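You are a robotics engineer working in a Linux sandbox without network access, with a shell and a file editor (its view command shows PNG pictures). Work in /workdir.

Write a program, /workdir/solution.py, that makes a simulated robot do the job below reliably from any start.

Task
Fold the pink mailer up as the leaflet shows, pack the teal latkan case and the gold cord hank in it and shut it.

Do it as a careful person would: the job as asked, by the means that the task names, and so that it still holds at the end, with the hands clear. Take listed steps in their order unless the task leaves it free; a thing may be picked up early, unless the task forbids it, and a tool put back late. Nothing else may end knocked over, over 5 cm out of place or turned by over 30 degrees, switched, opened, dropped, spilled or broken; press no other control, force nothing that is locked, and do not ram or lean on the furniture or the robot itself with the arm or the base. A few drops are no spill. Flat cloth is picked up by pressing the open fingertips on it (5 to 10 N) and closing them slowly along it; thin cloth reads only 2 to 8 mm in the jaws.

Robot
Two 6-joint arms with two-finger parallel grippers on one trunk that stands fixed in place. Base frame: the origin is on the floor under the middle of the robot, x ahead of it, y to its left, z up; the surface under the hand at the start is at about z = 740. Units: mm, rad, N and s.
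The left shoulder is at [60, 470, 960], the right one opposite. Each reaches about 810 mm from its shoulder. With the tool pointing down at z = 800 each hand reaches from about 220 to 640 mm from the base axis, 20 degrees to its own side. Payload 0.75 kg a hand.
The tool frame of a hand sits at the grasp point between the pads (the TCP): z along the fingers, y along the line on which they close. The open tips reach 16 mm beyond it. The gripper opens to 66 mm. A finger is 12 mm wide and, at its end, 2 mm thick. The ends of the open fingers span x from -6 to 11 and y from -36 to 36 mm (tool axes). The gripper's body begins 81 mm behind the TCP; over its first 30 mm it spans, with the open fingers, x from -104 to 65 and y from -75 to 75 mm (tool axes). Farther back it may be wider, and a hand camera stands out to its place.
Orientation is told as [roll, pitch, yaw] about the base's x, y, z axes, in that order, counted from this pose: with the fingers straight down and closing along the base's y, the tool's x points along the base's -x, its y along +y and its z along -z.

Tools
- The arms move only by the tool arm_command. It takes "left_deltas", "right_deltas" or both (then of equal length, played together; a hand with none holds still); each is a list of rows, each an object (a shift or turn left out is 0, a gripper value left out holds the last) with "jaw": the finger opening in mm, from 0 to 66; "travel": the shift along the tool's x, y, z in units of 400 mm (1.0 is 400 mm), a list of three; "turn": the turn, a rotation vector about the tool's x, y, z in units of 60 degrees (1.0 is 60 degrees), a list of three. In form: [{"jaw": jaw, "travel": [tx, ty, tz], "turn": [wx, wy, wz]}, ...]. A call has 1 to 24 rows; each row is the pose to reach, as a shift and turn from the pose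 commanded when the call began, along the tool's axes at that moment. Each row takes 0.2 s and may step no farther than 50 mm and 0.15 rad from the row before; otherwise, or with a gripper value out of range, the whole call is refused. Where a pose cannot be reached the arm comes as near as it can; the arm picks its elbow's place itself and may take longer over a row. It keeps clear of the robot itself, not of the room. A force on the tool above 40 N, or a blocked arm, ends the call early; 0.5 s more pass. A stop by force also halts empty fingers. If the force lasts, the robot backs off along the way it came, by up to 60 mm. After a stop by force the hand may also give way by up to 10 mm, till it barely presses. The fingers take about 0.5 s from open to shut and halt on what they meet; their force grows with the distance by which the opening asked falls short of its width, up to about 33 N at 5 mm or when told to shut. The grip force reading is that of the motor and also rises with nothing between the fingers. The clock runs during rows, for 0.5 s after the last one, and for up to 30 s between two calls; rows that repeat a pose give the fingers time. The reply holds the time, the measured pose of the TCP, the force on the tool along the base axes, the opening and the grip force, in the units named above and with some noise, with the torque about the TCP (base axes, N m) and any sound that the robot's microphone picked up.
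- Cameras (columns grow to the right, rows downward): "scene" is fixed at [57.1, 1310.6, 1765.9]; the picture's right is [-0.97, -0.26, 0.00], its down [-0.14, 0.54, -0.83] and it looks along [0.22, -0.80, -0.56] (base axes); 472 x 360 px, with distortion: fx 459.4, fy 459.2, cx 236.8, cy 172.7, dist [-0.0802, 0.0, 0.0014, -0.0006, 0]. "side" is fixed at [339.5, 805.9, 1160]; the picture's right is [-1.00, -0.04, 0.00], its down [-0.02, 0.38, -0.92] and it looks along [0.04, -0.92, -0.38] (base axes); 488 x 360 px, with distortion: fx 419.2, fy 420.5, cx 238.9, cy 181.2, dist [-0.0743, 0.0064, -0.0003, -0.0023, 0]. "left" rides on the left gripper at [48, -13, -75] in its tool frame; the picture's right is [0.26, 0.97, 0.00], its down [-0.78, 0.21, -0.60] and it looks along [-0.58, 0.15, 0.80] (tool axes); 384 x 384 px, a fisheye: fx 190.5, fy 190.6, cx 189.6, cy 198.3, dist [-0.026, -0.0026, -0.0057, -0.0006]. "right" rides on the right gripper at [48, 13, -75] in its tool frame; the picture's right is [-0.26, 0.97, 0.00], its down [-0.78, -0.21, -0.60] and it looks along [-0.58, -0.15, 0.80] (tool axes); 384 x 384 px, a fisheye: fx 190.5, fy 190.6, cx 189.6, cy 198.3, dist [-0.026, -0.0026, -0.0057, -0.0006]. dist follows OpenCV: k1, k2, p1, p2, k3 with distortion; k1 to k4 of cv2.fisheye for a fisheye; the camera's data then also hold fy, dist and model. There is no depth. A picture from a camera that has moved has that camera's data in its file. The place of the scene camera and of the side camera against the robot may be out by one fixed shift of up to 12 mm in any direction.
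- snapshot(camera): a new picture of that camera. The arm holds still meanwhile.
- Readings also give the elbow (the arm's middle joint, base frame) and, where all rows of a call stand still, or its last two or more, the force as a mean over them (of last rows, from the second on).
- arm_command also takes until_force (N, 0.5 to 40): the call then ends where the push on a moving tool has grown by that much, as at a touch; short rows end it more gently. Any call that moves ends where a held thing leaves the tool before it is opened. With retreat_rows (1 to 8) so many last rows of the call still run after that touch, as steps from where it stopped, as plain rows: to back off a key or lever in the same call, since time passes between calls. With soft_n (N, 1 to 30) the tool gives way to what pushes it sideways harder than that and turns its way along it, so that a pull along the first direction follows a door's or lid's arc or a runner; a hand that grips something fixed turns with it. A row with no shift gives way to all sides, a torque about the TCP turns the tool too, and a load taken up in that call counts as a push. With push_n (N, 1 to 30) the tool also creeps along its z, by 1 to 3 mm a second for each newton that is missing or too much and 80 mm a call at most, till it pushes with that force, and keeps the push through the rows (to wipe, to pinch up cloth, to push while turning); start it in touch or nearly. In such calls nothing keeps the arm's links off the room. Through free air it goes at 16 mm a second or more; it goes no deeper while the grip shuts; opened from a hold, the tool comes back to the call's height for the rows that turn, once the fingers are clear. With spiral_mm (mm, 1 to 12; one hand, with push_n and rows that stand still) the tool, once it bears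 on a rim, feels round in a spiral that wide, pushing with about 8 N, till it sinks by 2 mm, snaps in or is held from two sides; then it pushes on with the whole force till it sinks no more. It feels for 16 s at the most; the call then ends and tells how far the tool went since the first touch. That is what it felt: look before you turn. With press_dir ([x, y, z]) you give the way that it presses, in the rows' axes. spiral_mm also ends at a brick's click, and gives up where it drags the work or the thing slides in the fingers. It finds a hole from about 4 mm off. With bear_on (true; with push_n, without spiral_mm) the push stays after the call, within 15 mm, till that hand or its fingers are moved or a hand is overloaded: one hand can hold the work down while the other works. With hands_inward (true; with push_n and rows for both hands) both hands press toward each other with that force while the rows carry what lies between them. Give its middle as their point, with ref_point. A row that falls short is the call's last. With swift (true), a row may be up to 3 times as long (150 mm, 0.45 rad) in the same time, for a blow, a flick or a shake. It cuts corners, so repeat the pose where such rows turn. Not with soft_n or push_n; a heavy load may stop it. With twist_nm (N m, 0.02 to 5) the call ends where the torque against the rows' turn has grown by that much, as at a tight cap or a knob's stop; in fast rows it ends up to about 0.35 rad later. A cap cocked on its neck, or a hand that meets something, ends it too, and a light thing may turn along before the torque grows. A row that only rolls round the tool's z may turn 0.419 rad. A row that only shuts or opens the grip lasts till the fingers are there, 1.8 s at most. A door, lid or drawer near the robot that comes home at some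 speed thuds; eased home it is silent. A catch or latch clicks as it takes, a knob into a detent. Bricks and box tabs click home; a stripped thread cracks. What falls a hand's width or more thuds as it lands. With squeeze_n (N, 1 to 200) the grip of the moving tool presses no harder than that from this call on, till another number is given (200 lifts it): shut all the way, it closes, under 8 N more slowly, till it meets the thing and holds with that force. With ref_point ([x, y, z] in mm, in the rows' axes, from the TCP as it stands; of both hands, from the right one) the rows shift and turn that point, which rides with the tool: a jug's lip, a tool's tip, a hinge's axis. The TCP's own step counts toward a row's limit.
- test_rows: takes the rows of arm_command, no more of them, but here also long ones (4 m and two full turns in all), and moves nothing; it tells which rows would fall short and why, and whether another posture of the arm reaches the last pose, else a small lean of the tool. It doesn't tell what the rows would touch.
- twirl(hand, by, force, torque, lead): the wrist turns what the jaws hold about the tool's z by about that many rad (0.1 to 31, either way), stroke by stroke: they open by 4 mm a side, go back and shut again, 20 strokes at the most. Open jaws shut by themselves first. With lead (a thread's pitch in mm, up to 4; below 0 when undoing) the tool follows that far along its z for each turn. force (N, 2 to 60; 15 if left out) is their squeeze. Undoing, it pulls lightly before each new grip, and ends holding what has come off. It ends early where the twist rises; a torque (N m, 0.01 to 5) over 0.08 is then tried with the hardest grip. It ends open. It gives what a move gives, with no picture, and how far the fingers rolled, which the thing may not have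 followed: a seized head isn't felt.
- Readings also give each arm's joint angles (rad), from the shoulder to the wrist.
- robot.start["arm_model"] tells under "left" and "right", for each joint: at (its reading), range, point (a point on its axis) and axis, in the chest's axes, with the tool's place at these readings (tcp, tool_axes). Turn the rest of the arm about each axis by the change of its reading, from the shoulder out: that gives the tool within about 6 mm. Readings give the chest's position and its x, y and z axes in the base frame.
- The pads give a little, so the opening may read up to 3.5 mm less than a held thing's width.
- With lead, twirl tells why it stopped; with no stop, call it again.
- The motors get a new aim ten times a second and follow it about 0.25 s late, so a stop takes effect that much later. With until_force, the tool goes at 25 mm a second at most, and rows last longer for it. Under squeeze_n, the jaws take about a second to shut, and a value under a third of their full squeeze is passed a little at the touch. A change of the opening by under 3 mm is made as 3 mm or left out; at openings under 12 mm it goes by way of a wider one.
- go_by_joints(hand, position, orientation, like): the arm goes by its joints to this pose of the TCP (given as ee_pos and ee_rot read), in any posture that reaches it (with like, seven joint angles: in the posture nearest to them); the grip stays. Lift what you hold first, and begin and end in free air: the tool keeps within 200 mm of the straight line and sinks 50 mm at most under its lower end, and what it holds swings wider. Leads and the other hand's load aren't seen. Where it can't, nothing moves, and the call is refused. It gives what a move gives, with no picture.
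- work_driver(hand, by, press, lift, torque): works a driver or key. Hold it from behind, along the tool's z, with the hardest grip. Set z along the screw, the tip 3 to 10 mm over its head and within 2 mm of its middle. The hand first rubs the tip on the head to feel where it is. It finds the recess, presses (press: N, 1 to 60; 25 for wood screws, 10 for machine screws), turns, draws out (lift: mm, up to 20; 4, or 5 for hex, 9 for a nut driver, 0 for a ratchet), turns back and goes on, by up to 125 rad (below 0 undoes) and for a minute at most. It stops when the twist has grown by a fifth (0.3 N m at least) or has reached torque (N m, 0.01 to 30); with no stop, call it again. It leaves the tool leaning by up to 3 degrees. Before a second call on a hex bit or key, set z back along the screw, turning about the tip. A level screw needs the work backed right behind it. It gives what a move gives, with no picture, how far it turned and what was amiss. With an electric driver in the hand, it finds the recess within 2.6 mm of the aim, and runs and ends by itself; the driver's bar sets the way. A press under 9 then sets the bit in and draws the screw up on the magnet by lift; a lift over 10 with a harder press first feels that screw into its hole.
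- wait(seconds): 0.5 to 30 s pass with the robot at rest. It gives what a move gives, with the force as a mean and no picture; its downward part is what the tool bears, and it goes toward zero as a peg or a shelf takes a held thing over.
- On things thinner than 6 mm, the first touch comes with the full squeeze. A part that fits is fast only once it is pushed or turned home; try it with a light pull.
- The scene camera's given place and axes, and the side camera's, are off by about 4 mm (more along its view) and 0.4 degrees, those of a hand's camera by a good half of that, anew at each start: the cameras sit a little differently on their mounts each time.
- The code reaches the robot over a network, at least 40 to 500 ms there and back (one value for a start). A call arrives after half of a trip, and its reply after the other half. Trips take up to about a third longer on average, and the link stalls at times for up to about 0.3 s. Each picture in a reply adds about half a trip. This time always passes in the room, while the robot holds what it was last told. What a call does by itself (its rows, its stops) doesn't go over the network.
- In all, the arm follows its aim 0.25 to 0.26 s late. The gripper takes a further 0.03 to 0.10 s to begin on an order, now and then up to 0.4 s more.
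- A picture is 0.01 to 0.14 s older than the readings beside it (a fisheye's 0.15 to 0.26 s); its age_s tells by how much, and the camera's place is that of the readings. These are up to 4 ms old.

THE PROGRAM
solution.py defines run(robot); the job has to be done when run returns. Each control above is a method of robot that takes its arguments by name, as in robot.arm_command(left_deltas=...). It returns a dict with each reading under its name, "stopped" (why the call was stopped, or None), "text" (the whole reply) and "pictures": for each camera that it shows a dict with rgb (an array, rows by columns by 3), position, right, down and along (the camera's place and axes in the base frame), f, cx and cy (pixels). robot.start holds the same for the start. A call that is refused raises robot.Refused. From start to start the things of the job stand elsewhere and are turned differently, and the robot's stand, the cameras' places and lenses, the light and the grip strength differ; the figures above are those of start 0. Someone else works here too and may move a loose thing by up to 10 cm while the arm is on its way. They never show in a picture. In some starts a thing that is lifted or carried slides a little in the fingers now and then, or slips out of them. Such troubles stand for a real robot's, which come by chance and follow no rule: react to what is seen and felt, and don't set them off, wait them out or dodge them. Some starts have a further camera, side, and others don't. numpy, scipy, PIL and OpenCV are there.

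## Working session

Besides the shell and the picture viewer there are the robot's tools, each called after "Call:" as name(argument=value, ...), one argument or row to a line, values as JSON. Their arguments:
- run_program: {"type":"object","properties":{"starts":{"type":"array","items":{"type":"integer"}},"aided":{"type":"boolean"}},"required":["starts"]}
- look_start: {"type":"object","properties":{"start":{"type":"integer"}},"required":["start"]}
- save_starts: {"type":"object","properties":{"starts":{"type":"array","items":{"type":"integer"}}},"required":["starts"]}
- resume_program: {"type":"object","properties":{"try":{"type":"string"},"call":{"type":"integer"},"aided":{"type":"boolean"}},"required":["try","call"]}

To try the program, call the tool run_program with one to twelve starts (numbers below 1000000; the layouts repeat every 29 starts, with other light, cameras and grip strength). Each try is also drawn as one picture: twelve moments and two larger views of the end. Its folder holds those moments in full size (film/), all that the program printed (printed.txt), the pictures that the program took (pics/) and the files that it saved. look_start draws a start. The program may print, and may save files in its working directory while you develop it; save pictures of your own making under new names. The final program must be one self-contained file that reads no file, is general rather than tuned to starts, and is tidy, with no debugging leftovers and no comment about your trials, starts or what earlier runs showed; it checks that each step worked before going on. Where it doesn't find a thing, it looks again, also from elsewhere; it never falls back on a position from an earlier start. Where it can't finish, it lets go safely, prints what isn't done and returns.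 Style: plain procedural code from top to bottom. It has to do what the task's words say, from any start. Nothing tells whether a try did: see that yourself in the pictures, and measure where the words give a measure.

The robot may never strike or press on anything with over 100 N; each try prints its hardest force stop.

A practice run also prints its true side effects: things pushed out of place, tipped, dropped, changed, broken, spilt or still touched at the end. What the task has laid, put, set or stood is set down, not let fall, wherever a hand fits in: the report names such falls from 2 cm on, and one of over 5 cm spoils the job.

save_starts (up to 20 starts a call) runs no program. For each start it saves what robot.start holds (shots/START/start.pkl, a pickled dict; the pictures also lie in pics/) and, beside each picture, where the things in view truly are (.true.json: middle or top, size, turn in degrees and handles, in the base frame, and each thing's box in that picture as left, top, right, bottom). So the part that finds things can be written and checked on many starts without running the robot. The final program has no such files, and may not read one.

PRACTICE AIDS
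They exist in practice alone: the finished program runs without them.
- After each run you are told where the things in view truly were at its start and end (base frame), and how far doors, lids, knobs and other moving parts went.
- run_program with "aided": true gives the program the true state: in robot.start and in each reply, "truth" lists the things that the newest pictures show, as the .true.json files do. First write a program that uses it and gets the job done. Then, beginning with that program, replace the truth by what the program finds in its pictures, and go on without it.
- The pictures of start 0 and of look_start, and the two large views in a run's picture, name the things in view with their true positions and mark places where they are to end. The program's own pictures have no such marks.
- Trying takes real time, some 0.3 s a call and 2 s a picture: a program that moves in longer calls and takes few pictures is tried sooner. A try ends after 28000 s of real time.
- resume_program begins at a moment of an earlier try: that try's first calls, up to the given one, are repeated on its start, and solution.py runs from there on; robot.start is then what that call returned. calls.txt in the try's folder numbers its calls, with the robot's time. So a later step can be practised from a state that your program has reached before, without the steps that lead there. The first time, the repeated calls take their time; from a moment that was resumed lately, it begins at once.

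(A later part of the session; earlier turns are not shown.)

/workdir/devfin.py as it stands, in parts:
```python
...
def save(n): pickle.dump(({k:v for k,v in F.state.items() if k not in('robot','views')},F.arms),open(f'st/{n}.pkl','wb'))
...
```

View /workdir/runs/110_start5826/film.png

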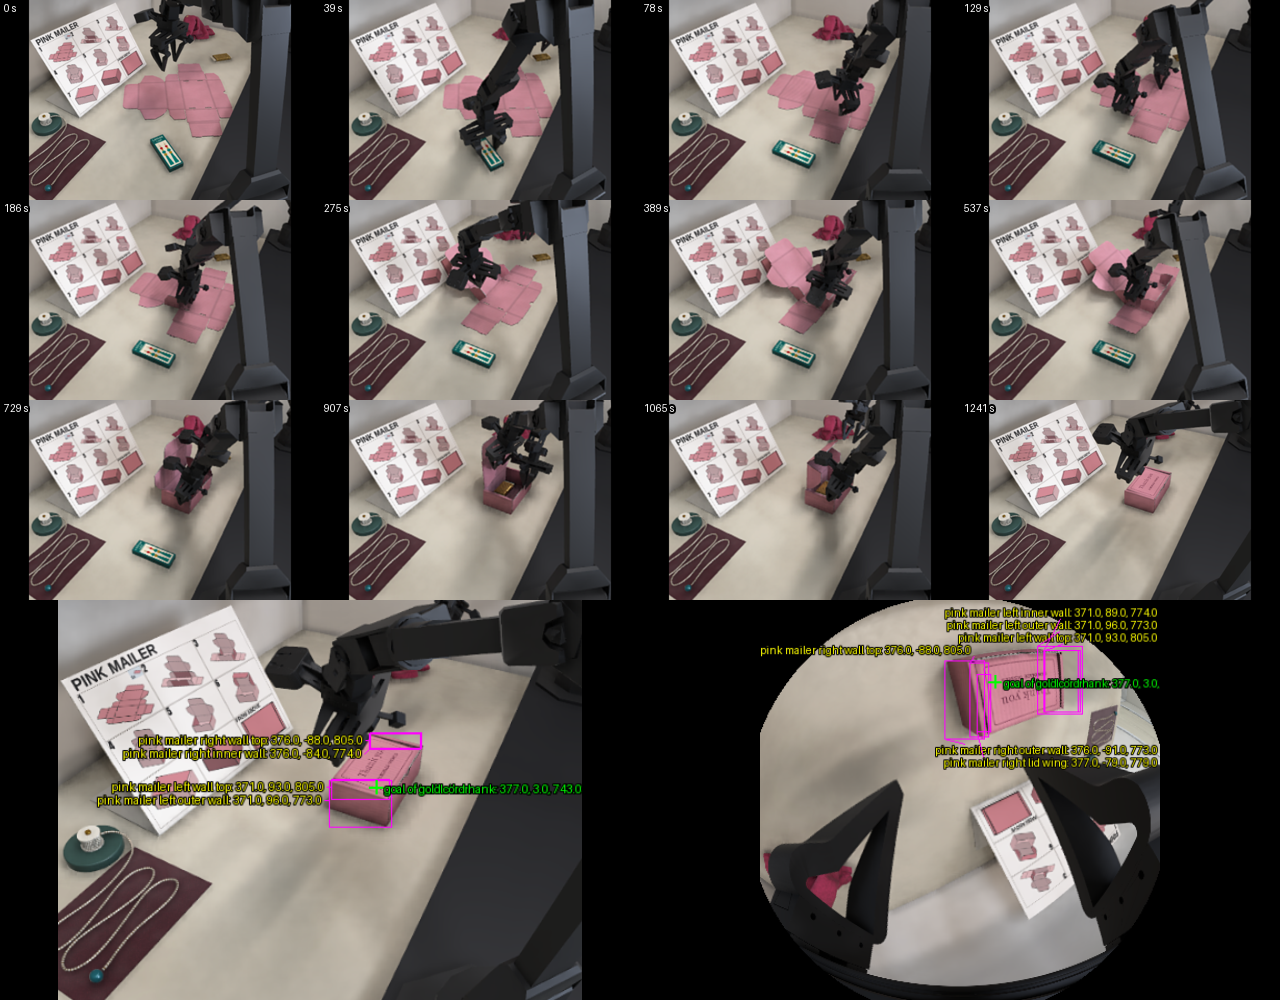

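```bash
cd /workdir && sed -n 400,566p fin/d.py
```

```text
               np.array([0, 0, -down]))


def on_lid(lid, along):
    """(u, z) of the lid's outer face, this far from its hinge."""
    return LID_HINGE + along * ray(90 + lid) + HALF * ray(lid)


def on_flap(lid, flap, along, off=HALF):
    """(u, z) of the flap's outer face, this far from its crease."""
    return (LID_HINGE + LID_LENGTH * ray(90 + lid) + along * ray(90 + lid + flap)
            + off * ray(lid + flap))


def go_over_lid():
    move(LEFT, Pose(-40, 190, 200, 0, 10, -90, 40), Pose(10, 110, 250, -5, 14, -90, 40))


def at_flap(lid, flap, jaw, along=28, step=8):
    return at_lid(on_flap(lid, flap, along, 0), lid + flap, jaw, step=step, v=41 + .3 * along,
                  out=19)


def crease_flap(attempt):
    shift_box(378, 3)
    lid, first = max(angle('lid'), 0), angle('flap')
    take_rim(RIGHT)
    go_over_lid()
    go(LEFT, at_flap(lid, first, 40, 72, 20), at_flap(lid, first, 40))
    go(LEFT, *[at_flap(lid, first, 0)] * 4)
    require_grip(LEFT, 1, 5, 'the flap')
    assume({'flap': 96})
    go(LEFT, *[at_flap(lid, flap, 0) for flap in np.linspace(first, 96 - lid, 12)[1:]])
    wait(15 + 5 * attempt)
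    expect({'lid': lid, 'flap': 54})
    go(LEFT, *[at_flap(lid, flap, 0) for flap in np.linspace(96 - lid, 60, 5)[1:]],
       *[at_flap(lid, 60, 34)] * 3, at_flap(lid, 56, 34, 80, 15), at_flap(lid, 30, 34, 90, 15))
    move(LEFT, Pose(-40, 190, 220, 0, 10, -90, 40), Pose(-30, 190, 200, 0, 10, -45, 40))
    leave_rim(RIGHT)


def spanning(lid, flap, down=0):
    """One fingertip on the lid and one on the flap, so that they keep the flap at this angle."""
    span = on_lid(lid, 88) - on_flap(lid, flap, 37)
    return at_lid(on_lid(lid, 88), np.degrees(np.arctan2(span[1], span[0])), np.hypot(*span), 1,
                  down, 6)


def pushing_flap(lid, flap, along=37, step=8):
    return at_lid(on_flap(lid, flap, along), lid + np.interp(flap, [30, 90, 120], [8, 0, -6]),
                  np.interp(flap, [90, 120], [62, 44]), -1,
                  np.interp(flap, [40, 70, 100, 120], [0, 3, 3, 0]), step)


def span_flap(lid):
    """Bend the flap under the lid and keep it there between the fingers."""
    flap = angle('flap')
    if flap < 70:
        first = max(flap - 22, 15)
        go(LEFT, pushing_flap(lid, first, 72, 15),
           *[pushing_flap(lid, a) for a in np.linspace(first, 90, 8)])
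        assume({'flap': 120})
        go(LEFT, *[pushing_flap(lid, a) for a in np.linspace(100, TUCKED, 4)],
           *[spanning(lid, TUCKED)] * 3)
    else:
        point, axes = spanning(lid, flap)[:2]
        go(LEFT, Way(point - 70 * axes[:, 2], axes, 66), Way(point, axes, 66, 8),
           *[spanning(lid, a) for a in np.linspace(flap, TUCKED + 4, 6)],
           *[spanning(lid, TUCKED + 4)] * 2)
    expect({'lid': lid, 'flap': 115})
    see()
    require('flap', 100)


def on_rim(z, down=0, step=25):
    """The shut fingers on top of a side wall, out of the way of the lid."""
    return Pose(-36, 90.3 + .5 * (z - 66), z, out=33, step=step, push=(0, 0, -down))


def press_rim():
    move(RIGHT, on_rim(115), on_rim(75), on_rim(66, step=4), on_rim(66, down=13))


def tip_lid(lid):
    """Bring the lid down as far as the right hand's grip on the side wall leaves it room."""
    assume({'lid': 34})
    go(LEFT, *[spanning(a, TUCKED, np.interp(a - lid, [0, 6], [0, 2]))
               for a in np.linspace(lid, 38, 12)])
    leave_rim(RIGHT)
    press_rim()
    expect({'lid': 36, 'flap': 122})
    see()
    require('flap', 100, 142)
    require('lid', 25)


def left_fingertip():
    now = where(LEFT)
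    return in_box(now.point + now.axes @ fingertip(1, opening(LEFT)))


def lower_lid():
    """Steer the flap in behind the front wall, let it go and press the lid home."""
    u, z = left_fingertip()[::2] - LID_HINGE
    along, first = np.hypot(u, z), np.degrees(np.arctan2(-u, z)) + 1
    fingers = box_axes().T @ where(LEFT).axes[:, 2]
    lean, jaw = np.degrees(np.arctan2(fingers[0], -fingers[2])), arms[LEFT]['jaw']
    if angle('flap') < 115:
        jaw -= max(3.2, .6 * (118 - angle('flap')))

    def pressing(lid, down, lean=6, jaw=60):
        return at_lid(on_lid(lid, along), lean, jaw, 1, down, 6)

    assume({'lid': 68})
    go(LEFT, *[pressing(lid, 2, lean + lid - first, jaw) for lid in np.linspace(first, 69, 8)])
    assume({'flap': 100})
    go(LEFT, pressing(69, 2, 28, 42), pressing(70, 2, 16, 50), pressing(72, 2))
    assume({'lid': 90, 'flap': 90})
    go(LEFT, *[pressing(lid, 3) for lid in (80, 80, 85, 85, 88, 88, 90, 90)],
       *[pressing(90, 10)] * 3)
    state['flush'] = left_fingertip()[2] < 68
    go(LEFT, pressing(90, 0), pressing(80, 0))
    move(LEFT, Pose(-20, 35, 130, 0, 10, -90, 60), Pose(-20, 200, 160, 0, 10, -45, 60))
    move(RIGHT, on_rim(68), on_rim(130))


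def press_lid():
    over = Pose(-34, 10, 150, out=10)
    touch = over._replace(z=LID_HINGE[1] + HALF)
    move(LEFT, over, over._replace(z=95), touch._replace(step=4),
         *[touch._replace(push=(0, 0, -14))] * 4)
    state['flush'] = left_fingertip()[2] < 68
    move(LEFT, over._replace(z=70), over)


def shut_lid(attempt):
    lid = max(angle('lid'), 0)
    if lid > 72:
        press_lid()
    elif lid < 25:
        shift_box(378, 3)
        take_rim(RIGHT)
        go_over_lid()
        span_flap(lid)
        tip_lid(lid)
        lower_lid()
    else:
        press_rim()
        go_over_lid()
        span_flap(lid)
        lower_lid()
    expect({'lid': 91, 'flap': 89})


def lid_stays_down():
    """Look along the lid from low at the side, where a small gap shows."""
    higher = Pose(-40, 165, 110, out=30, spin=90, jaw=66)
    go_above(TOP_VIEW[0])
    park(LEFT, 0, 90)
    move(LEFT, higher, higher._replace(v=125, z=36, out=45))
    expect({'lid': angle('lid')})
    see()
    move(LEFT, higher)
    park(LEFT, 90, 0)
    return angle('lid') > 85
```

```bash
cd /workdir && tail -90 runs/110_start5826/calls.txt | cut -c1-150; cat glare.py | head -50
```

```text
476 1056.4 s snapshot
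477 1056.7 s snapshot
478 1062.6 s arm_command
479 1064.6 s arm_command
480 1066.9 s arm_command
481 1070.0 s arm_command
482 1072.6 s arm_command
483 1073.8 s wait
484 1074.0 s snapshot
485 1074.3 s snapshot
486 1078.3 s arm_command
487 1080.6 s arm_command
488 1085.6 s arm_command
489 1090.0 s arm_command
490 1092.3 s arm_command
491 1093.5 s wait
492 1093.7 s snapshot
493 1094.0 s snapshot
494 1100.0 s arm_command
495 1104.1 s arm_command
496 1107.5 s arm_command
497 1108.8 s wait
498 1109.0 s snapshot
499 1109.3 s snapshot
500 1111.6 s arm_command
501 1115.3 s arm_command
502 1118.1 s arm_command
503 1121.6 s arm_command
504 1123.4 s arm_command
505 1126.3 s arm_command
506 1128.2 s arm_command
507 1130.8 s arm_command
508 1132.0 s wait
509 1132.2 s snapshot
510 1132.5 s snapshot
511 1135.4 s arm_command
512 1136.6 s wait
513 1136.8 s snapshot
514 1137.2 s snapshot
515 1144.1 s wait
516 1146.8 s arm_command
517 1151.4 s arm_command
518 1153.5 s arm_command
519 1154.7 s wait
520 1154.9 s snapshot
521 1155.3 s snapshot
522 1157.1 s arm_command
523 1161.7 s arm_command
524 1167.3 s arm_command
525 1169.4 s arm_command
526 1171.6 s arm_command
527 1172.9 s wait
528 1173.1 s snapshot
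529 1173.4 s snapshot
530 1176.1 s arm_command
531 1177.3 s wait
532 1177.5 s snapshot
533 1177.8 s snapshot
534 1181.6 s arm_command
535 1186.2 s arm_command
536 1188.3 s arm_command
537 1189.5 s wait
538 1189.8 s snapshot
539 1190.1 s snapshot
540 1192.0 s arm_command
541 1196.6 s arm_command
542 1202.1 s arm_command
543 1204.2 s arm_command
544 1206.4 s arm_command
545 1207.6 s wait
546 1207.8 s snapshot
547 1208.1 s snapshot
548 1210.8 s arm_command
549 1212.0 s wait
550 1212.2 s snapshot
551 1212.6 s snapshot
552 1216.4 s arm_command
553 1221.0 s arm_command
554 1223.1 s arm_command
555 1224.3 s wait
556 1224.5 s snapshot
557 1224.9 s snapshot
558 1226.7 s arm_command
559 1231.5 s arm_command
560 1234.2 s arm_command
561 1236.2 s arm_command
562 1237.2 s go_by_joints
563 1238.8 s arm_command
564 1239.7 s go_by_joints
565 1240.7 s arm_command
import sys,json,glob,os; sys.path.insert(0,'/workdir/fin')
import numpy as np, cv2, final as F
from PIL import Image
def cam(p):
    c=json.load(open(p[:-4]+'.json')); c['rgb']=np.array(Image.open(p).convert('RGB')); return c
def view(p):
    c=cam(p); return F.make_view(c,np.array(c['position']),np.array([c['right'],c['down'],c['along']]).T)
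def top(view,thing,z):
    x, y = np.meshgrid(np.arange(120, 640.), np.arange(-600, 600.))
    plane = np.stack([x, y, np.full_like(x, z + .6 * thing['height'])], -1)
    points = (plane - view['place']) @ view['axes']
    pixels = F.project(view['camera'], points)
    raw = F.sample(view['camera']['rgb'], pixels); image=raw.astype(np.float32)
    grey = ((F.sample(view['clear'], pixels) > .5) & (F.unit(points)[..., 2] > .5) & (image.min(2) > .72 * image.max(2)))
    m=np.median(image[grey], axis=0); image/=m
    return raw,(image[..., thing['strong']].min(2) - image[..., thing['weak']]) / (image.max(2) + .25),m
if __name__=='__main__':
    out=[]
    for n in ('020','023','030','041','058','065','069','072','079','100'):
        v=view(f'runs/102_start119/pics/{n}_left.png'); b=F.blobs(v,F.THINGS[0],741.4); raw,t,m=top(v,F.THINGS[0],741.4)
        print(n,np.round(b[:2],1).tolist(),m)
        s=np.s_[500:1200:2,::2]
        tt=np.dstack([(t>.1)*255,np.clip(t*1500+60,0,255),(t>.04)*255]).astype(np.uint8)
        out.append(np.vstack([raw[s],tt[s]]))
    W=np.hstack(out[:6])
    Image.fromarray(W.astype(np.uint8)).save('v/glare.png')
```

```bash
cd /workdir && python3 -c "
from PIL import Image
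import glob
fs=sorted(glob.glob('runs/110_start5826/pics/*_left.png'))[-8:]
print(fs)
W=Image.new('RGB',(384*4,384*3))
for i,f in enumerate(fs):
    W.paste(Image.open(f),((i%4)*384,(i//4)*384))
fs=sorted(glob.glob('runs/110_start5826/pics/*_right.png'))[-4:]
for i,f in enumerate(fs):
    W.paste(Image.open(f),((i%4)*384,768))
W.save('v/l5826.png')
"; cat fin/b.py
```

```text
['runs/110_start5826/pics/570_left.png', 'runs/110_start5826/pics/577_left.png', 'runs/110_start5826/pics/585_left.png', 'runs/110_start5826/pics/589_left.png', 'runs/110_start5826/pics/596_left.png', 'runs/110_start5826/pics/604_left.png', 'runs/110_start5826/pics/608_left.png', 'runs/110_start5826/pics/614_left.png']
# ---------------------------------------------------------------------------------------------
# The mailer's model. Its place, called box, is [x, y, turn, z] of the middle of its base.

TABLE = 740
HALF = 1.4  # half the card's thickness


def part(side, name):
    return f'{HAND[side]} {name}'


def cut_panels():
    """Each panel of the flat sheet with its outline, and the panel and line it is hinged on."""
    panels = {}

    def add(name, parent, pivot, axis, outline):
        panels[name] = dict(parent=parent, pivot=np.array([*pivot, 0.]), axis=np.array([*axis, 0.]),
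                            outline=np.array([[u, v, 0.] for u, v in outline]))

    for name, parent, u, sense, half in (
            ('base', None, 0, 1, [(-56.5, 93.3), (56.5, 93.3)]),
            ('front wall', 'base', -56.5, 1,
             [(-109.4, 3), (-112.6, 7.7), (-118.7, 10), (-118.7, 90), (-56.5, 90)]),
            ('back wall', 'base', 56.5, -1, [(56.5, 90), (119.4, 90)]),
            ('lid', 'back wall', 119.4, -1, [(119.4, 82), (229, 82)]),
            ('flap', 'lid', 229, -1,
             [(229, 77.2), (265, 76.8), (275, 73.6), (282, 66.4), (285, 57)])):
        add(name, parent, (u, 0), (0, sense), half + [(a, -b) for a, b in half[::-1]])
    ear = [(60, 90), (116.7, 90), (115.5, 115.5), (101.3, 141.3), (60, 141.3)]
    for side in SIDES:
        for name, parent, v, outline in (
                ('front ear', 'front wall', 90, [(-a, b) for a, b in ear]),
                ('back ear', 'back wall', 90, ear),
                ('outer wall', 'base', 93.3,
                 [(-57.5, 93.3), (57.5, 93.3), (57.5, 156.3), (-57.5, 156.3)]),
                ('wall top', part(side, 'outer wall'), 156.3,
                 [(-53.5, 156.3), (53.5, 156.3), (53.5, 163.2), (-53.5, 163.2)]),
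                ('inner wall', part(side, 'wall top'), 163.2,
                 [(-53.5, 163.2), (53.5, 163.2), (50.8, 222.8), (40, 222.8), (39, 225.5),
                  (20, 225.5), (19, 222.8), (-19, 222.8), (-20, 225.5), (-39, 225.5),
                  (-40, 222.8), (-50.8, 222.8)]),
                ('wing', 'lid', 82,
                 [(123, 82), (222.5, 82), (203.2, 135), (168.6, 135), (152.5, 125.7),
                  (138.3, 113.5), (127.6, 99.3)])):
            add(part(side, name), parent, (0, side * v), (side, 0),
                [(a, side * b) for a, b in outline])
    return panels


PANELS = cut_panels()
NAMES = list(PANELS)
HINGES = NAMES[1:]
UPRIGHT_AT_MOST = ('back wall', 'lid', 'left outer wall', 'right outer wall')


def family(name):
    """The panel and all that hang on it."""
    return [name] + [member for child in NAMES if PANELS[child]['parent'] == name
                     for member in family(child)]


def draw_sheet():
    """A map of the flat sheet, one pixel a mm, that holds the number of each panel."""
    sheet = np.full((460, 420), -1, np.int16)
    for index, panel in enumerate(PANELS.values()):
        corners = np.round((panel['outline'][:, :2] + [125, 230]) * 16).astype(np.int32)
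        cv2.fillPoly(sheet, [corners], index, shift=4)
    return sheet


SHEET = draw_sheet()
CARRIES = np.array([[name in family(hinge) for name in NAMES] for hinge in HINGES])


def panel_at(points):
    return SHEET[np.clip(np.round(points[..., 1] + 230).astype(int), 0, 459),
                 np.clip(np.round(points[..., 0] + 125).astype(int), 0, 419)]


def sample_rims(spacing=5):
    """Points round all panels: their places, outward normals, panels, and which are cut edges."""
    samples = []
    for index, panel in enumerate(PANELS.values()):
        starts, ends = panel['outline'], np.roll(panel['outline'], -1, 0)
        sense = np.sign(np.cross(starts, ends)[:, 2].sum())
        for a, b in zip(starts, ends):
            length = np.linalg.norm(b - a)
            count = max(1, int(length / spacing))
            normal = sense * np.cross((b - a) / length, [0, 0, 1])
            samples += [(a + (b - a) * (k + .5) / count, normal, index) for k in range(count)]
    points, normals, owners = map(np.array, zip(*samples))
    creased = [other >= 0 and (PANELS[NAMES[other]]['parent'] == NAMES[own]
                               or PANELS[NAMES[own]]['parent'] == NAMES[other])
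               for own, other in zip(owners, panel_at(points + 2 * normals))]
    return points, normals, owners, ~np.array(creased)


RIM_POINTS, RIM_NORMALS, RIM_PANELS, RIM_CUT = sample_rims()


def folded(angles):
    """The shape at these fold angles: a rotation and a shift for each panel."""
    frames = {'base': (np.eye(3), np.zeros(3))}
    for name in HINGES:
        panel = PANELS[name]
        turn, shift = frames[panel['parent']]
        fold = rotation(panel['axis'] * np.radians(angles.get(name, 0.)))
        frames[name] = turn @ fold, shift + turn @ (panel['pivot'] - fold @ panel['pivot'])
    return tuple(np.array(column) for column in zip(*frames.values()))


def box_frame(box):
    return np.array([box[0], box[1], box[3]]), rotation([0, 0, box[2]])


# ---------------------------------------------------------------------------------------------
# Laying the model on pictures

def project(camera, points):
    """The pixels of points that are given in the axes of a fisheye camera."""
    x, y, z = np.moveaxis(points, -1, 0)
    k1, k2, k3, k4 = camera['dist'][:4]
    radius = np.hypot(x, y) + 1e-9
    off_axis = np.minimum(np.arctan2(radius, z), 1.45)
    square = off_axis ** 2
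    scale = off_axis * (1 + square * (k1 + square * (k2 + square * (k3 + square * k4)))) / radius
    return np.stack([camera['f'] * x * scale + camera['cx'],
                     camera['fy'] * y * scale + camera['cy']], -1)


def sample(image, pixels):
    pixels = pixels.astype(np.float32)
    return cv2.remap(image, pixels[..., 0].copy(), pixels[..., 1].copy(), cv2.INTER_LINEAR)


def make_view(camera, place=None, axes=None):
    """A picture with its camera's pose, its pinkness and where no black gripper hides it."""
    image = cv2.GaussianBlur(camera['rgb'].astype(np.float32), (0, 0), .8)
    bright = image.max(2)
    dark = (bright < .27 * np.percentile(bright, 90)).astype(np.uint8)
    dark = cv2.morphologyEx(dark, cv2.MORPH_OPEN, np.ones((4, 4), np.uint8))
    clear = 1 - cv2.dilate(dark, np.ones((5, 5), np.uint8)).astype(np.float32)
    pink = (image[..., 0] * .6 + image[..., 2] * .4 - image[..., 1]) / (bright + 20)
    return dict(camera=camera, place=place, axes=axes, pink=pink, light=np.log(bright + 20),
                clear=clear, card=(np.clip((pink - .05) / .1, 0, 1) - .5) * clear)


def viewpoint(view, box):
    """The camera's place and axes as seen from the mailer."""
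    origin, axes = box_frame(box)
    return axes.T @ (view['place'] - origin), axes.T @ view['axes']


def pixels_of(view, box, points):
    eye, axes = viewpoint(view, box)
    return project(view['camera'], (points - eye) @ axes)


def first_hit(shape, eye, points):
    """How far along the rays from the eye through the points (1 at them) a panel first lies."""
    turns, shifts = shape
    origins = np.einsum('kji,kj->ki', turns, eye - shifts)[:, None]
    rays = (points - eye) @ turns
    far = -origins[..., 2] / (rays[..., 2] + 1e-9)
    met = panel_at(origins + np.clip(far, -9, 9)[..., None] * rays)
    return np.where((met == np.arange(len(NAMES))[:, None]) & (far > 0), far, np.inf).min(0)


def visible_edges(view, box, shape, pick=slice(None)):
    """The rim points in sight, their outward directions, panels, and which are on the outline."""
    eye, axes = viewpoint(view, box)
    panels, cut = RIM_PANELS[pick], RIM_CUT[pick]
    turns = shape[0][panels]
    points = np.einsum('nij,nj->ni', turns, RIM_POINTS[pick]) + shape[1][panels]
    normals, faces = np.einsum('nij,nj->ni', turns, RIM_NORMALS[pick]), turns[:, :, 2]
    far = np.linalg.norm(points - eye, axis=1)
    rays = (points - eye) / far[:, None]
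    across = np.cross(np.cross(normals, faces), rays)
    outward = unit(across) * np.sign(dot(across, normals))[:, None]
    face = np.where(cut, -np.sign(dot(rays, faces)) * (dot(rays, normals) > 0),
                    np.sign(dot(outward, faces)))
    corners = points + HALF * faces * face[:, None]
    gap = outward * (1 + far / 80)[:, None]
    outline = np.isinf(np.minimum(first_hit(shape, eye, corners + gap),
                                  first_hit(shape, eye, corners + outward * .8)))
    outline &= ~cut | (np.abs(dot(rays, faces)) > .12)
    in_front = np.minimum(first_hit(shape, eye, points + gap),
                          first_hit(shape, eye, points - gap)) > 1 - 12 / far
    good = ((outline | (in_front & cut)) & (rays @ axes[:, 2] > .45)
            & (np.linalg.norm(across, axis=1) > .3))
    points = np.where(outline[:, None], corners, points)
    return points[good], outward[good], panels[good], outline[good]


def edge_pixels(view, box, points, outward):
    """Where edges lie in the picture, their outward normals there, and the pixels per mm."""
    pixels = pixels_of(view, box, points)
    along = np.cross(outward, unit(points - viewpoint(view, box)[0]))
    tangents = unit(pixels_of(view, box, points + along) - pixels)
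    normals = np.c_[tangents[:, 1], -tangents[:, 0]]
    scale = dot(pixels_of(view, box, points + outward) - pixels, normals)
    return pixels, normals * np.sign(scale)[:, None], np.abs(scale)


def edge_strength(view, pixels, normals, outline, offsets):
    """The contrast (0 to about 1) at offsets along the normals, and where the view is clear."""
    spots, half = pixels[:, None] + offsets[:, None] * normals[:, None], 1.5 * normals[:, None]
    pink = sample(view['pink'], spots - half) - sample(view['pink'], spots + half)
    light = sample(view['light'], spots - half) - sample(view['light'], spots + half)
    clear = sample(view['clear'], spots) > .9
    return np.where(outline[:, None], pink / .13, np.hypot(pink / .1, light / .3)) * clear, clear


def covered_card(view, box, shape):
    """The pink pixels that the model covers, less the others that it covers."""
    points = np.einsum('nij,nj->ni', shape[0][RIM_PANELS], RIM_POINTS) + shape[1][RIM_PANELS]
    pixels = np.round(8 * pixels_of(view, box, points)).astype(np.int32)
    mask = np.zeros(view['card'].shape, np.uint8)
    for index in range(len(NAMES)):
        cv2.fillPoly(mask, [pixels[RIM_PANELS == index]], 1, shift=3)
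    return view['card'][mask > 0].sum()


def support(views, box, angles, pick):
    """How well the pictures bear out these fold angles, by area and by the picked edges."""
    shape, total = folded(angles), 0
    for view in views:
        total += covered_card(view, box, shape) / 30
        points, outward, _, outline = visible_edges(view, box, shape, pick)
        if len(points):
            pixels, normals, _ = edge_pixels(view, box, points, outward)
            offsets = np.arange(-1.5, 1.6, .75)
            strength, clear = edge_strength(view, pixels, normals, outline, offsets)
            bare = sample(view['pink'], (pixels - 4 * normals)[None])[0] < .06
            total += ((np.clip(strength.max(1), 0, 1) - .4 - .5 * bare) * clear.all(1)).sum()
    return total


def scan_hinge(views, box, angles, hinge, guess):
    """The angle of one hinge that the pictures bear out best."""
    pick = np.isin(RIM_PANELS, [NAMES.index(name) for name in family(hinge)])
    values = range(0, 94 if hinge in UPRIGHT_AT_MOST else 150, 3)
    scores = [support(views, box, {**angles, hinge: value}, pick) - abs(value - guess) / 30
              for value in values]
    return values[np.argmax(scores)]


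def search_place(views, box, angles, reach, turn, step):
    """The place near box that best lays the model's outline on the pink."""
    shape, grid = folded(angles), np.arange(-reach, reach + 1, step)
    shifts = np.array([(x, y, 0) for x in grid for y in grid])
    turns = np.arange(-turn, turn + 1e-6, step / 150)
    score = np.zeros((len(turns), len(shifts)))
    for view in views:
        points, outward, _, outline = visible_edges(view, box, shape)
        points, outward = points[outline][::2], outward[outline][::2]
        if not len(points):
            continue
        card = cv2.GaussianBlur(view['card'], (0, 0), step / 4)
        for row, inside in product(range(len(turns)), (1, -1)):
            moved = (points - inside * step * outward) @ rotation([0, 0, turns[row]]).T
            pixels = pixels_of(view, box, moved + shifts[:, None])
            score[row] += inside * sample(card, pixels).sum(1)
    score -= .03 * np.linalg.norm(shifts, axis=1)
    row, column = np.unravel_index(score.argmax(), score.shape)
    return box + np.r_[(box_frame(box)[1] @ shifts[column])[:2], turns[row], 0]


def match_edges(views, box, angles, reach):
    """Seek each visible edge within reach pixels of the model.

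    Gives, for those that are found, how they move with the place and the angles, how far off they
    are and which are on the outline; and how many edges of the outline were sought.
    """
    turns, shifts = shape = folded(angles)
    axes = np.array([turn @ PANELS[name]['axis'] for name, turn in zip(HINGES, turns[1:])])
    pivots = np.array([turn @ PANELS[name]['pivot'] for name, turn in zip(HINGES, turns[1:])])
    pivots, offsets = pivots + shifts[1:], np.arange(-reach, reach + .01, .25)
    slopes, errors, outlines, sought = np.zeros((0, 3 + len(HINGES))), [], np.zeros(0, bool), 0
    for view in views:
        points, outward, panels, outline = visible_edges(view, box, shape)
        if not len(points):
            continue
        pixels, normals, scale = edge_pixels(view, box, points, outward)
        strength, clear = edge_strength(view, pixels, normals, outline, offsets)
        best = (strength * np.exp(-.5 * (offsets / reach) ** 2)).argmax(1)
        found = (strength[np.arange(len(best)), best] > .45) & clear[:, len(offsets) // 2]
        swing = np.cross(axes[:, None], points - pivots[:, None]) * CARRIES[:, panels, None]
        slope = np.c_[outward[:, :2], np.radians(np.cross(points, outward)[:, 2]),
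                      np.radians(dot(swing, outward).T)] * scale[:, None]
        slopes = np.r_[slopes, slope[found]]
        errors = np.r_[errors, offsets[best][found]]
        outlines = np.r_[outlines, outline[found]]
        sought += (clear.all(1) & outline).sum()
    return slopes, np.array(errors), outlines, sought


def refine(views, box, angles, slack, reaches):
    """Fit the place and the angles to the edges. Also gives the share of the outline that fits."""
    first = np.array([angles[name] for name in HINGES], float)
    values = first.copy()
    stiffness = np.r_[.01, .01, .01, np.array([slack[name] for name in HINGES], float) ** -2]
    for reach in reaches:
        slopes, errors, outline, sought = match_edges(views, box, dict(zip(HINGES, values)), reach)
        change = np.zeros(len(stiffness))
        for _ in range(5):
            misfit = (errors - slopes @ change) / (.3 + reach / 5)
            weights = np.where(outline, 1, .25) / (1 + misfit ** 2) / (1 + reach / 2) ** 2
            change = np.linalg.solve(
                slopes.T @ (slopes * weights[:, None]) + np.diag(stiffness),
                slopes.T @ (weights * errors) - stiffness * np.r_[0, 0, 0, values - first])
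        box = box + np.r_[box_frame(box)[1][:2, :2] @ change[:2], np.radians(change[2]), 0]
        values += change[3:]
    fitting = (np.abs(errors - slopes @ change) < 1.5) & outline
    return box, dict(zip(HINGES, values)), fitting.sum() / max(sought, 30)


def track(views, box, angles, unsure, locked, reach):
    """Measure the mailer's place and angles, starting from what is believed of them."""
    unsure = [name for name in HINGES if name in unsure and name not in locked]
    believed, angles = angles, {**angles, **locked}
    slack = {name: 3 if abs(angles[name]) > 6 else .7 for name in HINGES}
    slack.update({**dict.fromkeys(unsure, 12), **dict.fromkeys(locked, .3)})
    box = search_place(views, box, angles, reach, min(reach / 130, .5), 6 if reach < 40 else 12)
    box = refine(views, box, angles, slack, (8, 5))[0]
    for name in unsure * (2 if len(unsure) > 1 else 1):
        angles[name] = scan_hinge(views, box, angles, name, believed[name])
    return refine(views, box, angles, slack, (5, 3, 2, 2))


def find_sheet(views):
    """Search all of the table in front of the robot for the flat mailer."""
    box = search_place(views, np.array([330, 0, 0, TABLE + HALF]), {}, 196, 1.2, 14)
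    return search_place(views, box, {}, 28, .14, 7)


# ---------------------------------------------------------------------------------------------
# Calibration. An arm's correction holds the errors of its six joint readings and the shift and
# turn of its camera on the hand. Its angles are counted in mm at the length LEVER.

LEVER = 200
TIP_CORNERS = np.array([(x, y, 17) for x in (-1.5, 8) for y in (-2.4, 2.4)])
FINGER_EDGES = (  # from, to, the stretch that is used, its points, and the side the finger is on
    ((-1.5, 0, 17), (-25.7, 6.8, -49), (.06, .9), 14, 1),
    ((8, 0, 17), (-1.5, 0, 17), (.3, .7), 4, 1),
    ((8, 2.4, 17), (17.45, 21.7, -29), (.1, .6), 10, -1))
Shot = namedtuple('Shot', 'side q camera jaw')


def mount_of(side, correction):
    place, axes = arms[side]['given_mount']
    return place + correction[6:9], rotation(correction[9:] / LEVER) @ axes


def camera_pose(side, q, correction):
    point, axes = tool_pose(arms[side], q + correction[:6] / LEVER)
    place, turn = mount_of(side, correction)
    return point + axes @ place, axes @ turn


def match_fingers(shot, correction, reach):
    """Points on the hand's own fingers, their normals in the picture and where they are seen."""
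    points, along = [], []
    for finger, (start, end, stretch, count, sense) in product(SIDES, FINGER_EDGES):
        a, b = (np.array([start, end]) + [0, shot.jaw / 2, 0]) * [1, finger, 1]
        points += [a + (b - a) * share for share in np.linspace(*stretch, count)]
        along += [(b - a) / np.linalg.norm(b - a) * finger * sense] * count
    points, (place, axes) = np.array(points), mount_of(shot.side, correction)
    pixels = project(shot.camera, (points - place) @ axes)
    tangents = unit(project(shot.camera, (points + along - place) @ axes) - pixels)
    normals = np.c_[tangents[:, 1], -tangents[:, 0]]
    image = cv2.GaussianBlur(shot.camera['rgb'].max(2).astype(np.float32), (0, 0), .6)
    offsets = np.arange(-reach - 1, reach + 1.01, .125)
    profile = sample(image, pixels[:, None] + offsets[:, None] * normals[:, None])
    drop = (profile[:, :-16] - profile[:, 16:]) * (profile[:, 16:] < 80)
    found = drop.max(1) > 35
    seen = dot(pixels, normals) - reach + drop.argmax(1) * .125
    return points[found], normals[found], seen[found]


def match_sheet(view, box, reach):
    """The same for the outline of the flat mailer, and how many of its points were sought."""
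    points, outward, _, outline = visible_edges(view, box, folded({}))
    points, outward = points[outline], outward[outline]
    if not len(points):
        return points, points[:, :2], points[:, 0], 0
    pixels, normals, _ = edge_pixels(view, box, points, outward)
    offsets = np.arange(-reach, reach + .01, .25)
    strength, clear = edge_strength(view, pixels, normals, outline[outline], offsets)
    best = strength.argmax(1)
    found = ((strength.max(1) > .5) & clear[:, len(offsets) // 2]
             & (best > 0) & (best < len(offsets) - 1))
    seen = dot(pixels, normals) + offsets[best]
    return points[found], normals[found], seen[found], clear.all(1).sum()


def unpack(unknowns):
    """The mailer's place and the arms' corrections in the calibration's unknowns."""
    return unknowns[:4] / [1, 1, LEVER, 1], {LEFT: unknowns[4:16], RIGHT: unknowns[16:]}


def calibration_errors(unknowns, shots, sheets, fingers, touches):
    """The misfits of the sheet in each shot, then of the fingers, then of touches on the sheet."""
    box, corrections = unpack(unknowns)
    origin, turn = box_frame(box)
    errors = []
    for shot, (points, normals, seen, _) in zip(shots, sheets):
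        place, axes = camera_pose(shot.side, shot.q, corrections[shot.side])
        pixels = project(shot.camera, (points @ turn.T + origin - place) @ axes)
        errors.append(dot(pixels, normals) - seen)
    for shot, (points, normals, seen) in zip(shots, fingers):
        place, axes = mount_of(shot.side, corrections[shot.side])
        errors.append(dot(project(shot.camera, (points - place) @ axes), normals) - seen)
    for side, q in touches:
        point, axes = tool_pose(arms[side], q + corrections[side][:6] / LEVER)
        lowest = (point + TIP_CORNERS @ axes.T)[:, 2].min()
        errors.append(np.full(150, lowest - box[3] - HALF + .6))
    return errors


def calibrate(shots, box, touches=(), reaches=(24, 16, 10, 6, 4, 3)):
    """Fit the flat mailer's place and the arms' corrections. Tells whether all shots agree."""
    unknowns = np.r_[box * [1, 1, LEVER, 1], arms[LEFT]['correction'], arms[RIGHT]['correction']]
    prior = np.r_[unknowns[:3], TABLE + HALF, np.zeros(24)]
    stiffness = np.r_[30, 30, 30, 2, np.tile([6] * 6 + [2.5] * 3 + [1.5] * 3, 2)] ** -2.
    views = [make_view(shot.camera) for shot in shots]
    for reach in reaches:
        box, corrections = unpack(unknowns)
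        for view, shot in zip(views, shots):
            view['place'], view['axes'] = camera_pose(shot.side, shot.q, corrections[shot.side])
        sheets = [match_sheet(view, box, reach) for view in views]
        fingers = [match_fingers(shot, corrections[shot.side], min(reach, 14)) for shot in shots]
        for _ in range(3):
            trials = [unknowns, *(unknowns + .05 * np.eye(len(unknowns)))]
            errors, *varied = [
                np.concatenate(calibration_errors(trial, shots, sheets, fingers, touches))
                for trial in trials]
            slopes = (np.array(varied) - errors).T / .05
            weights = 1 / (1 + (errors / (reach / 5)) ** 2) / (reach / 2) ** 2
            unknowns = unknowns - np.linalg.solve(
                slopes.T @ (slopes * weights[:, None]) + np.diag(stiffness),
                slopes.T @ (weights * errors) + stiffness * (unknowns - prior))
    for errors, sheet in zip(calibration_errors(unknowns, shots, sheets, fingers, ()), sheets):
        if (np.abs(errors) < 1.5).sum() + 10 < .5 * (sheet[3] + 10):
            return False
    state['box'], corrections = unpack(unknowns)
    for side, correction in corrections.items():
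        arms[side].update(correction=correction, offset=correction[:6] / LEVER)
    return True


# ---------------------------------------------------------------------------------------------
# The things to pack: their size, the length over which their colour shows, the colour channels
# that are strong and weak in it, and at which u and on what height they are to lie in the mailer.

THINGS = (
    dict(name='teal latkan case', length=125, width=47, height=18, coloured=128,
         strong=(1, 2), weak=0, tint=.1, u=20, bed=2.8),
    dict(name='gold cord hank', length=100, width=47, height=15, coloured=75,
         strong=(0, 1), weak=2, tint=.15, u=15, bed=20.8))
VIVID = .165  # a tint that the things reach and coloured light on grey does not
Blob = namedtuple('Blob', 'misfit x y turn')


def blobs(view, thing, z):
    """Patches of the thing's colour, taken to lie on the height z; the best fit in size first."""
    x, y = np.meshgrid(np.arange(120, 640.), np.arange(-600, 600.))
    plane = np.stack([x, y, np.full_like(x, z + .6 * thing['height'])], -1)
    points = (plane - view['place']) @ view['axes']
    pixels = project(view['camera'], points)
    image = sample(view['camera']['rgb'], pixels).astype(np.float32)
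    grey = ((sample(view['clear'], pixels) > .5) & (sample(view['pink'], pixels) < .05)
            & (unit(points)[..., 2] > .5) & (image.min(2) > .72 * image.max(2)))
    if grey.sum() < 2000:
        return []
    burnt_out = image[..., thing['weak']] > 245
    image /= np.median(image[grey], axis=0)
    tint = (image[..., thing['strong']].min(2) - image[..., thing['weak']]) / (image.max(2) + .25)
    mask = ((tint > thing['tint']) & ~burnt_out).astype(np.uint8)
    mask = cv2.morphologyEx(mask, cv2.MORPH_OPEN, np.ones((2, 2), np.uint8))
    disc = cv2.getStructuringElement(cv2.MORPH_ELLIPSE, (15, 15))
    mask = cv2.morphologyEx(mask, cv2.MORPH_CLOSE, disc)
    found = []
    for contour in cv2.findContours(mask, cv2.RETR_EXTERNAL, cv2.CHAIN_APPROX_NONE)[0]:
        if len(contour) < 60:
            continue
        inside = cv2.fillPoly(np.zeros_like(mask), [contour], 1) > 0
        if np.percentile(tint[inside], 80) < VIVID:
            continue
        (column, row), (width, length), turn = cv2.minAreaRect(contour)
        if width > length:
            width, length, turn = length, width, turn + 90
        misfit = abs(width - thing['width']) / 12 + abs(length - thing['coloured']) / 20
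        found.append(Blob(misfit, column + 119.5, row - 600.5, turn))
    return sorted(found)
```

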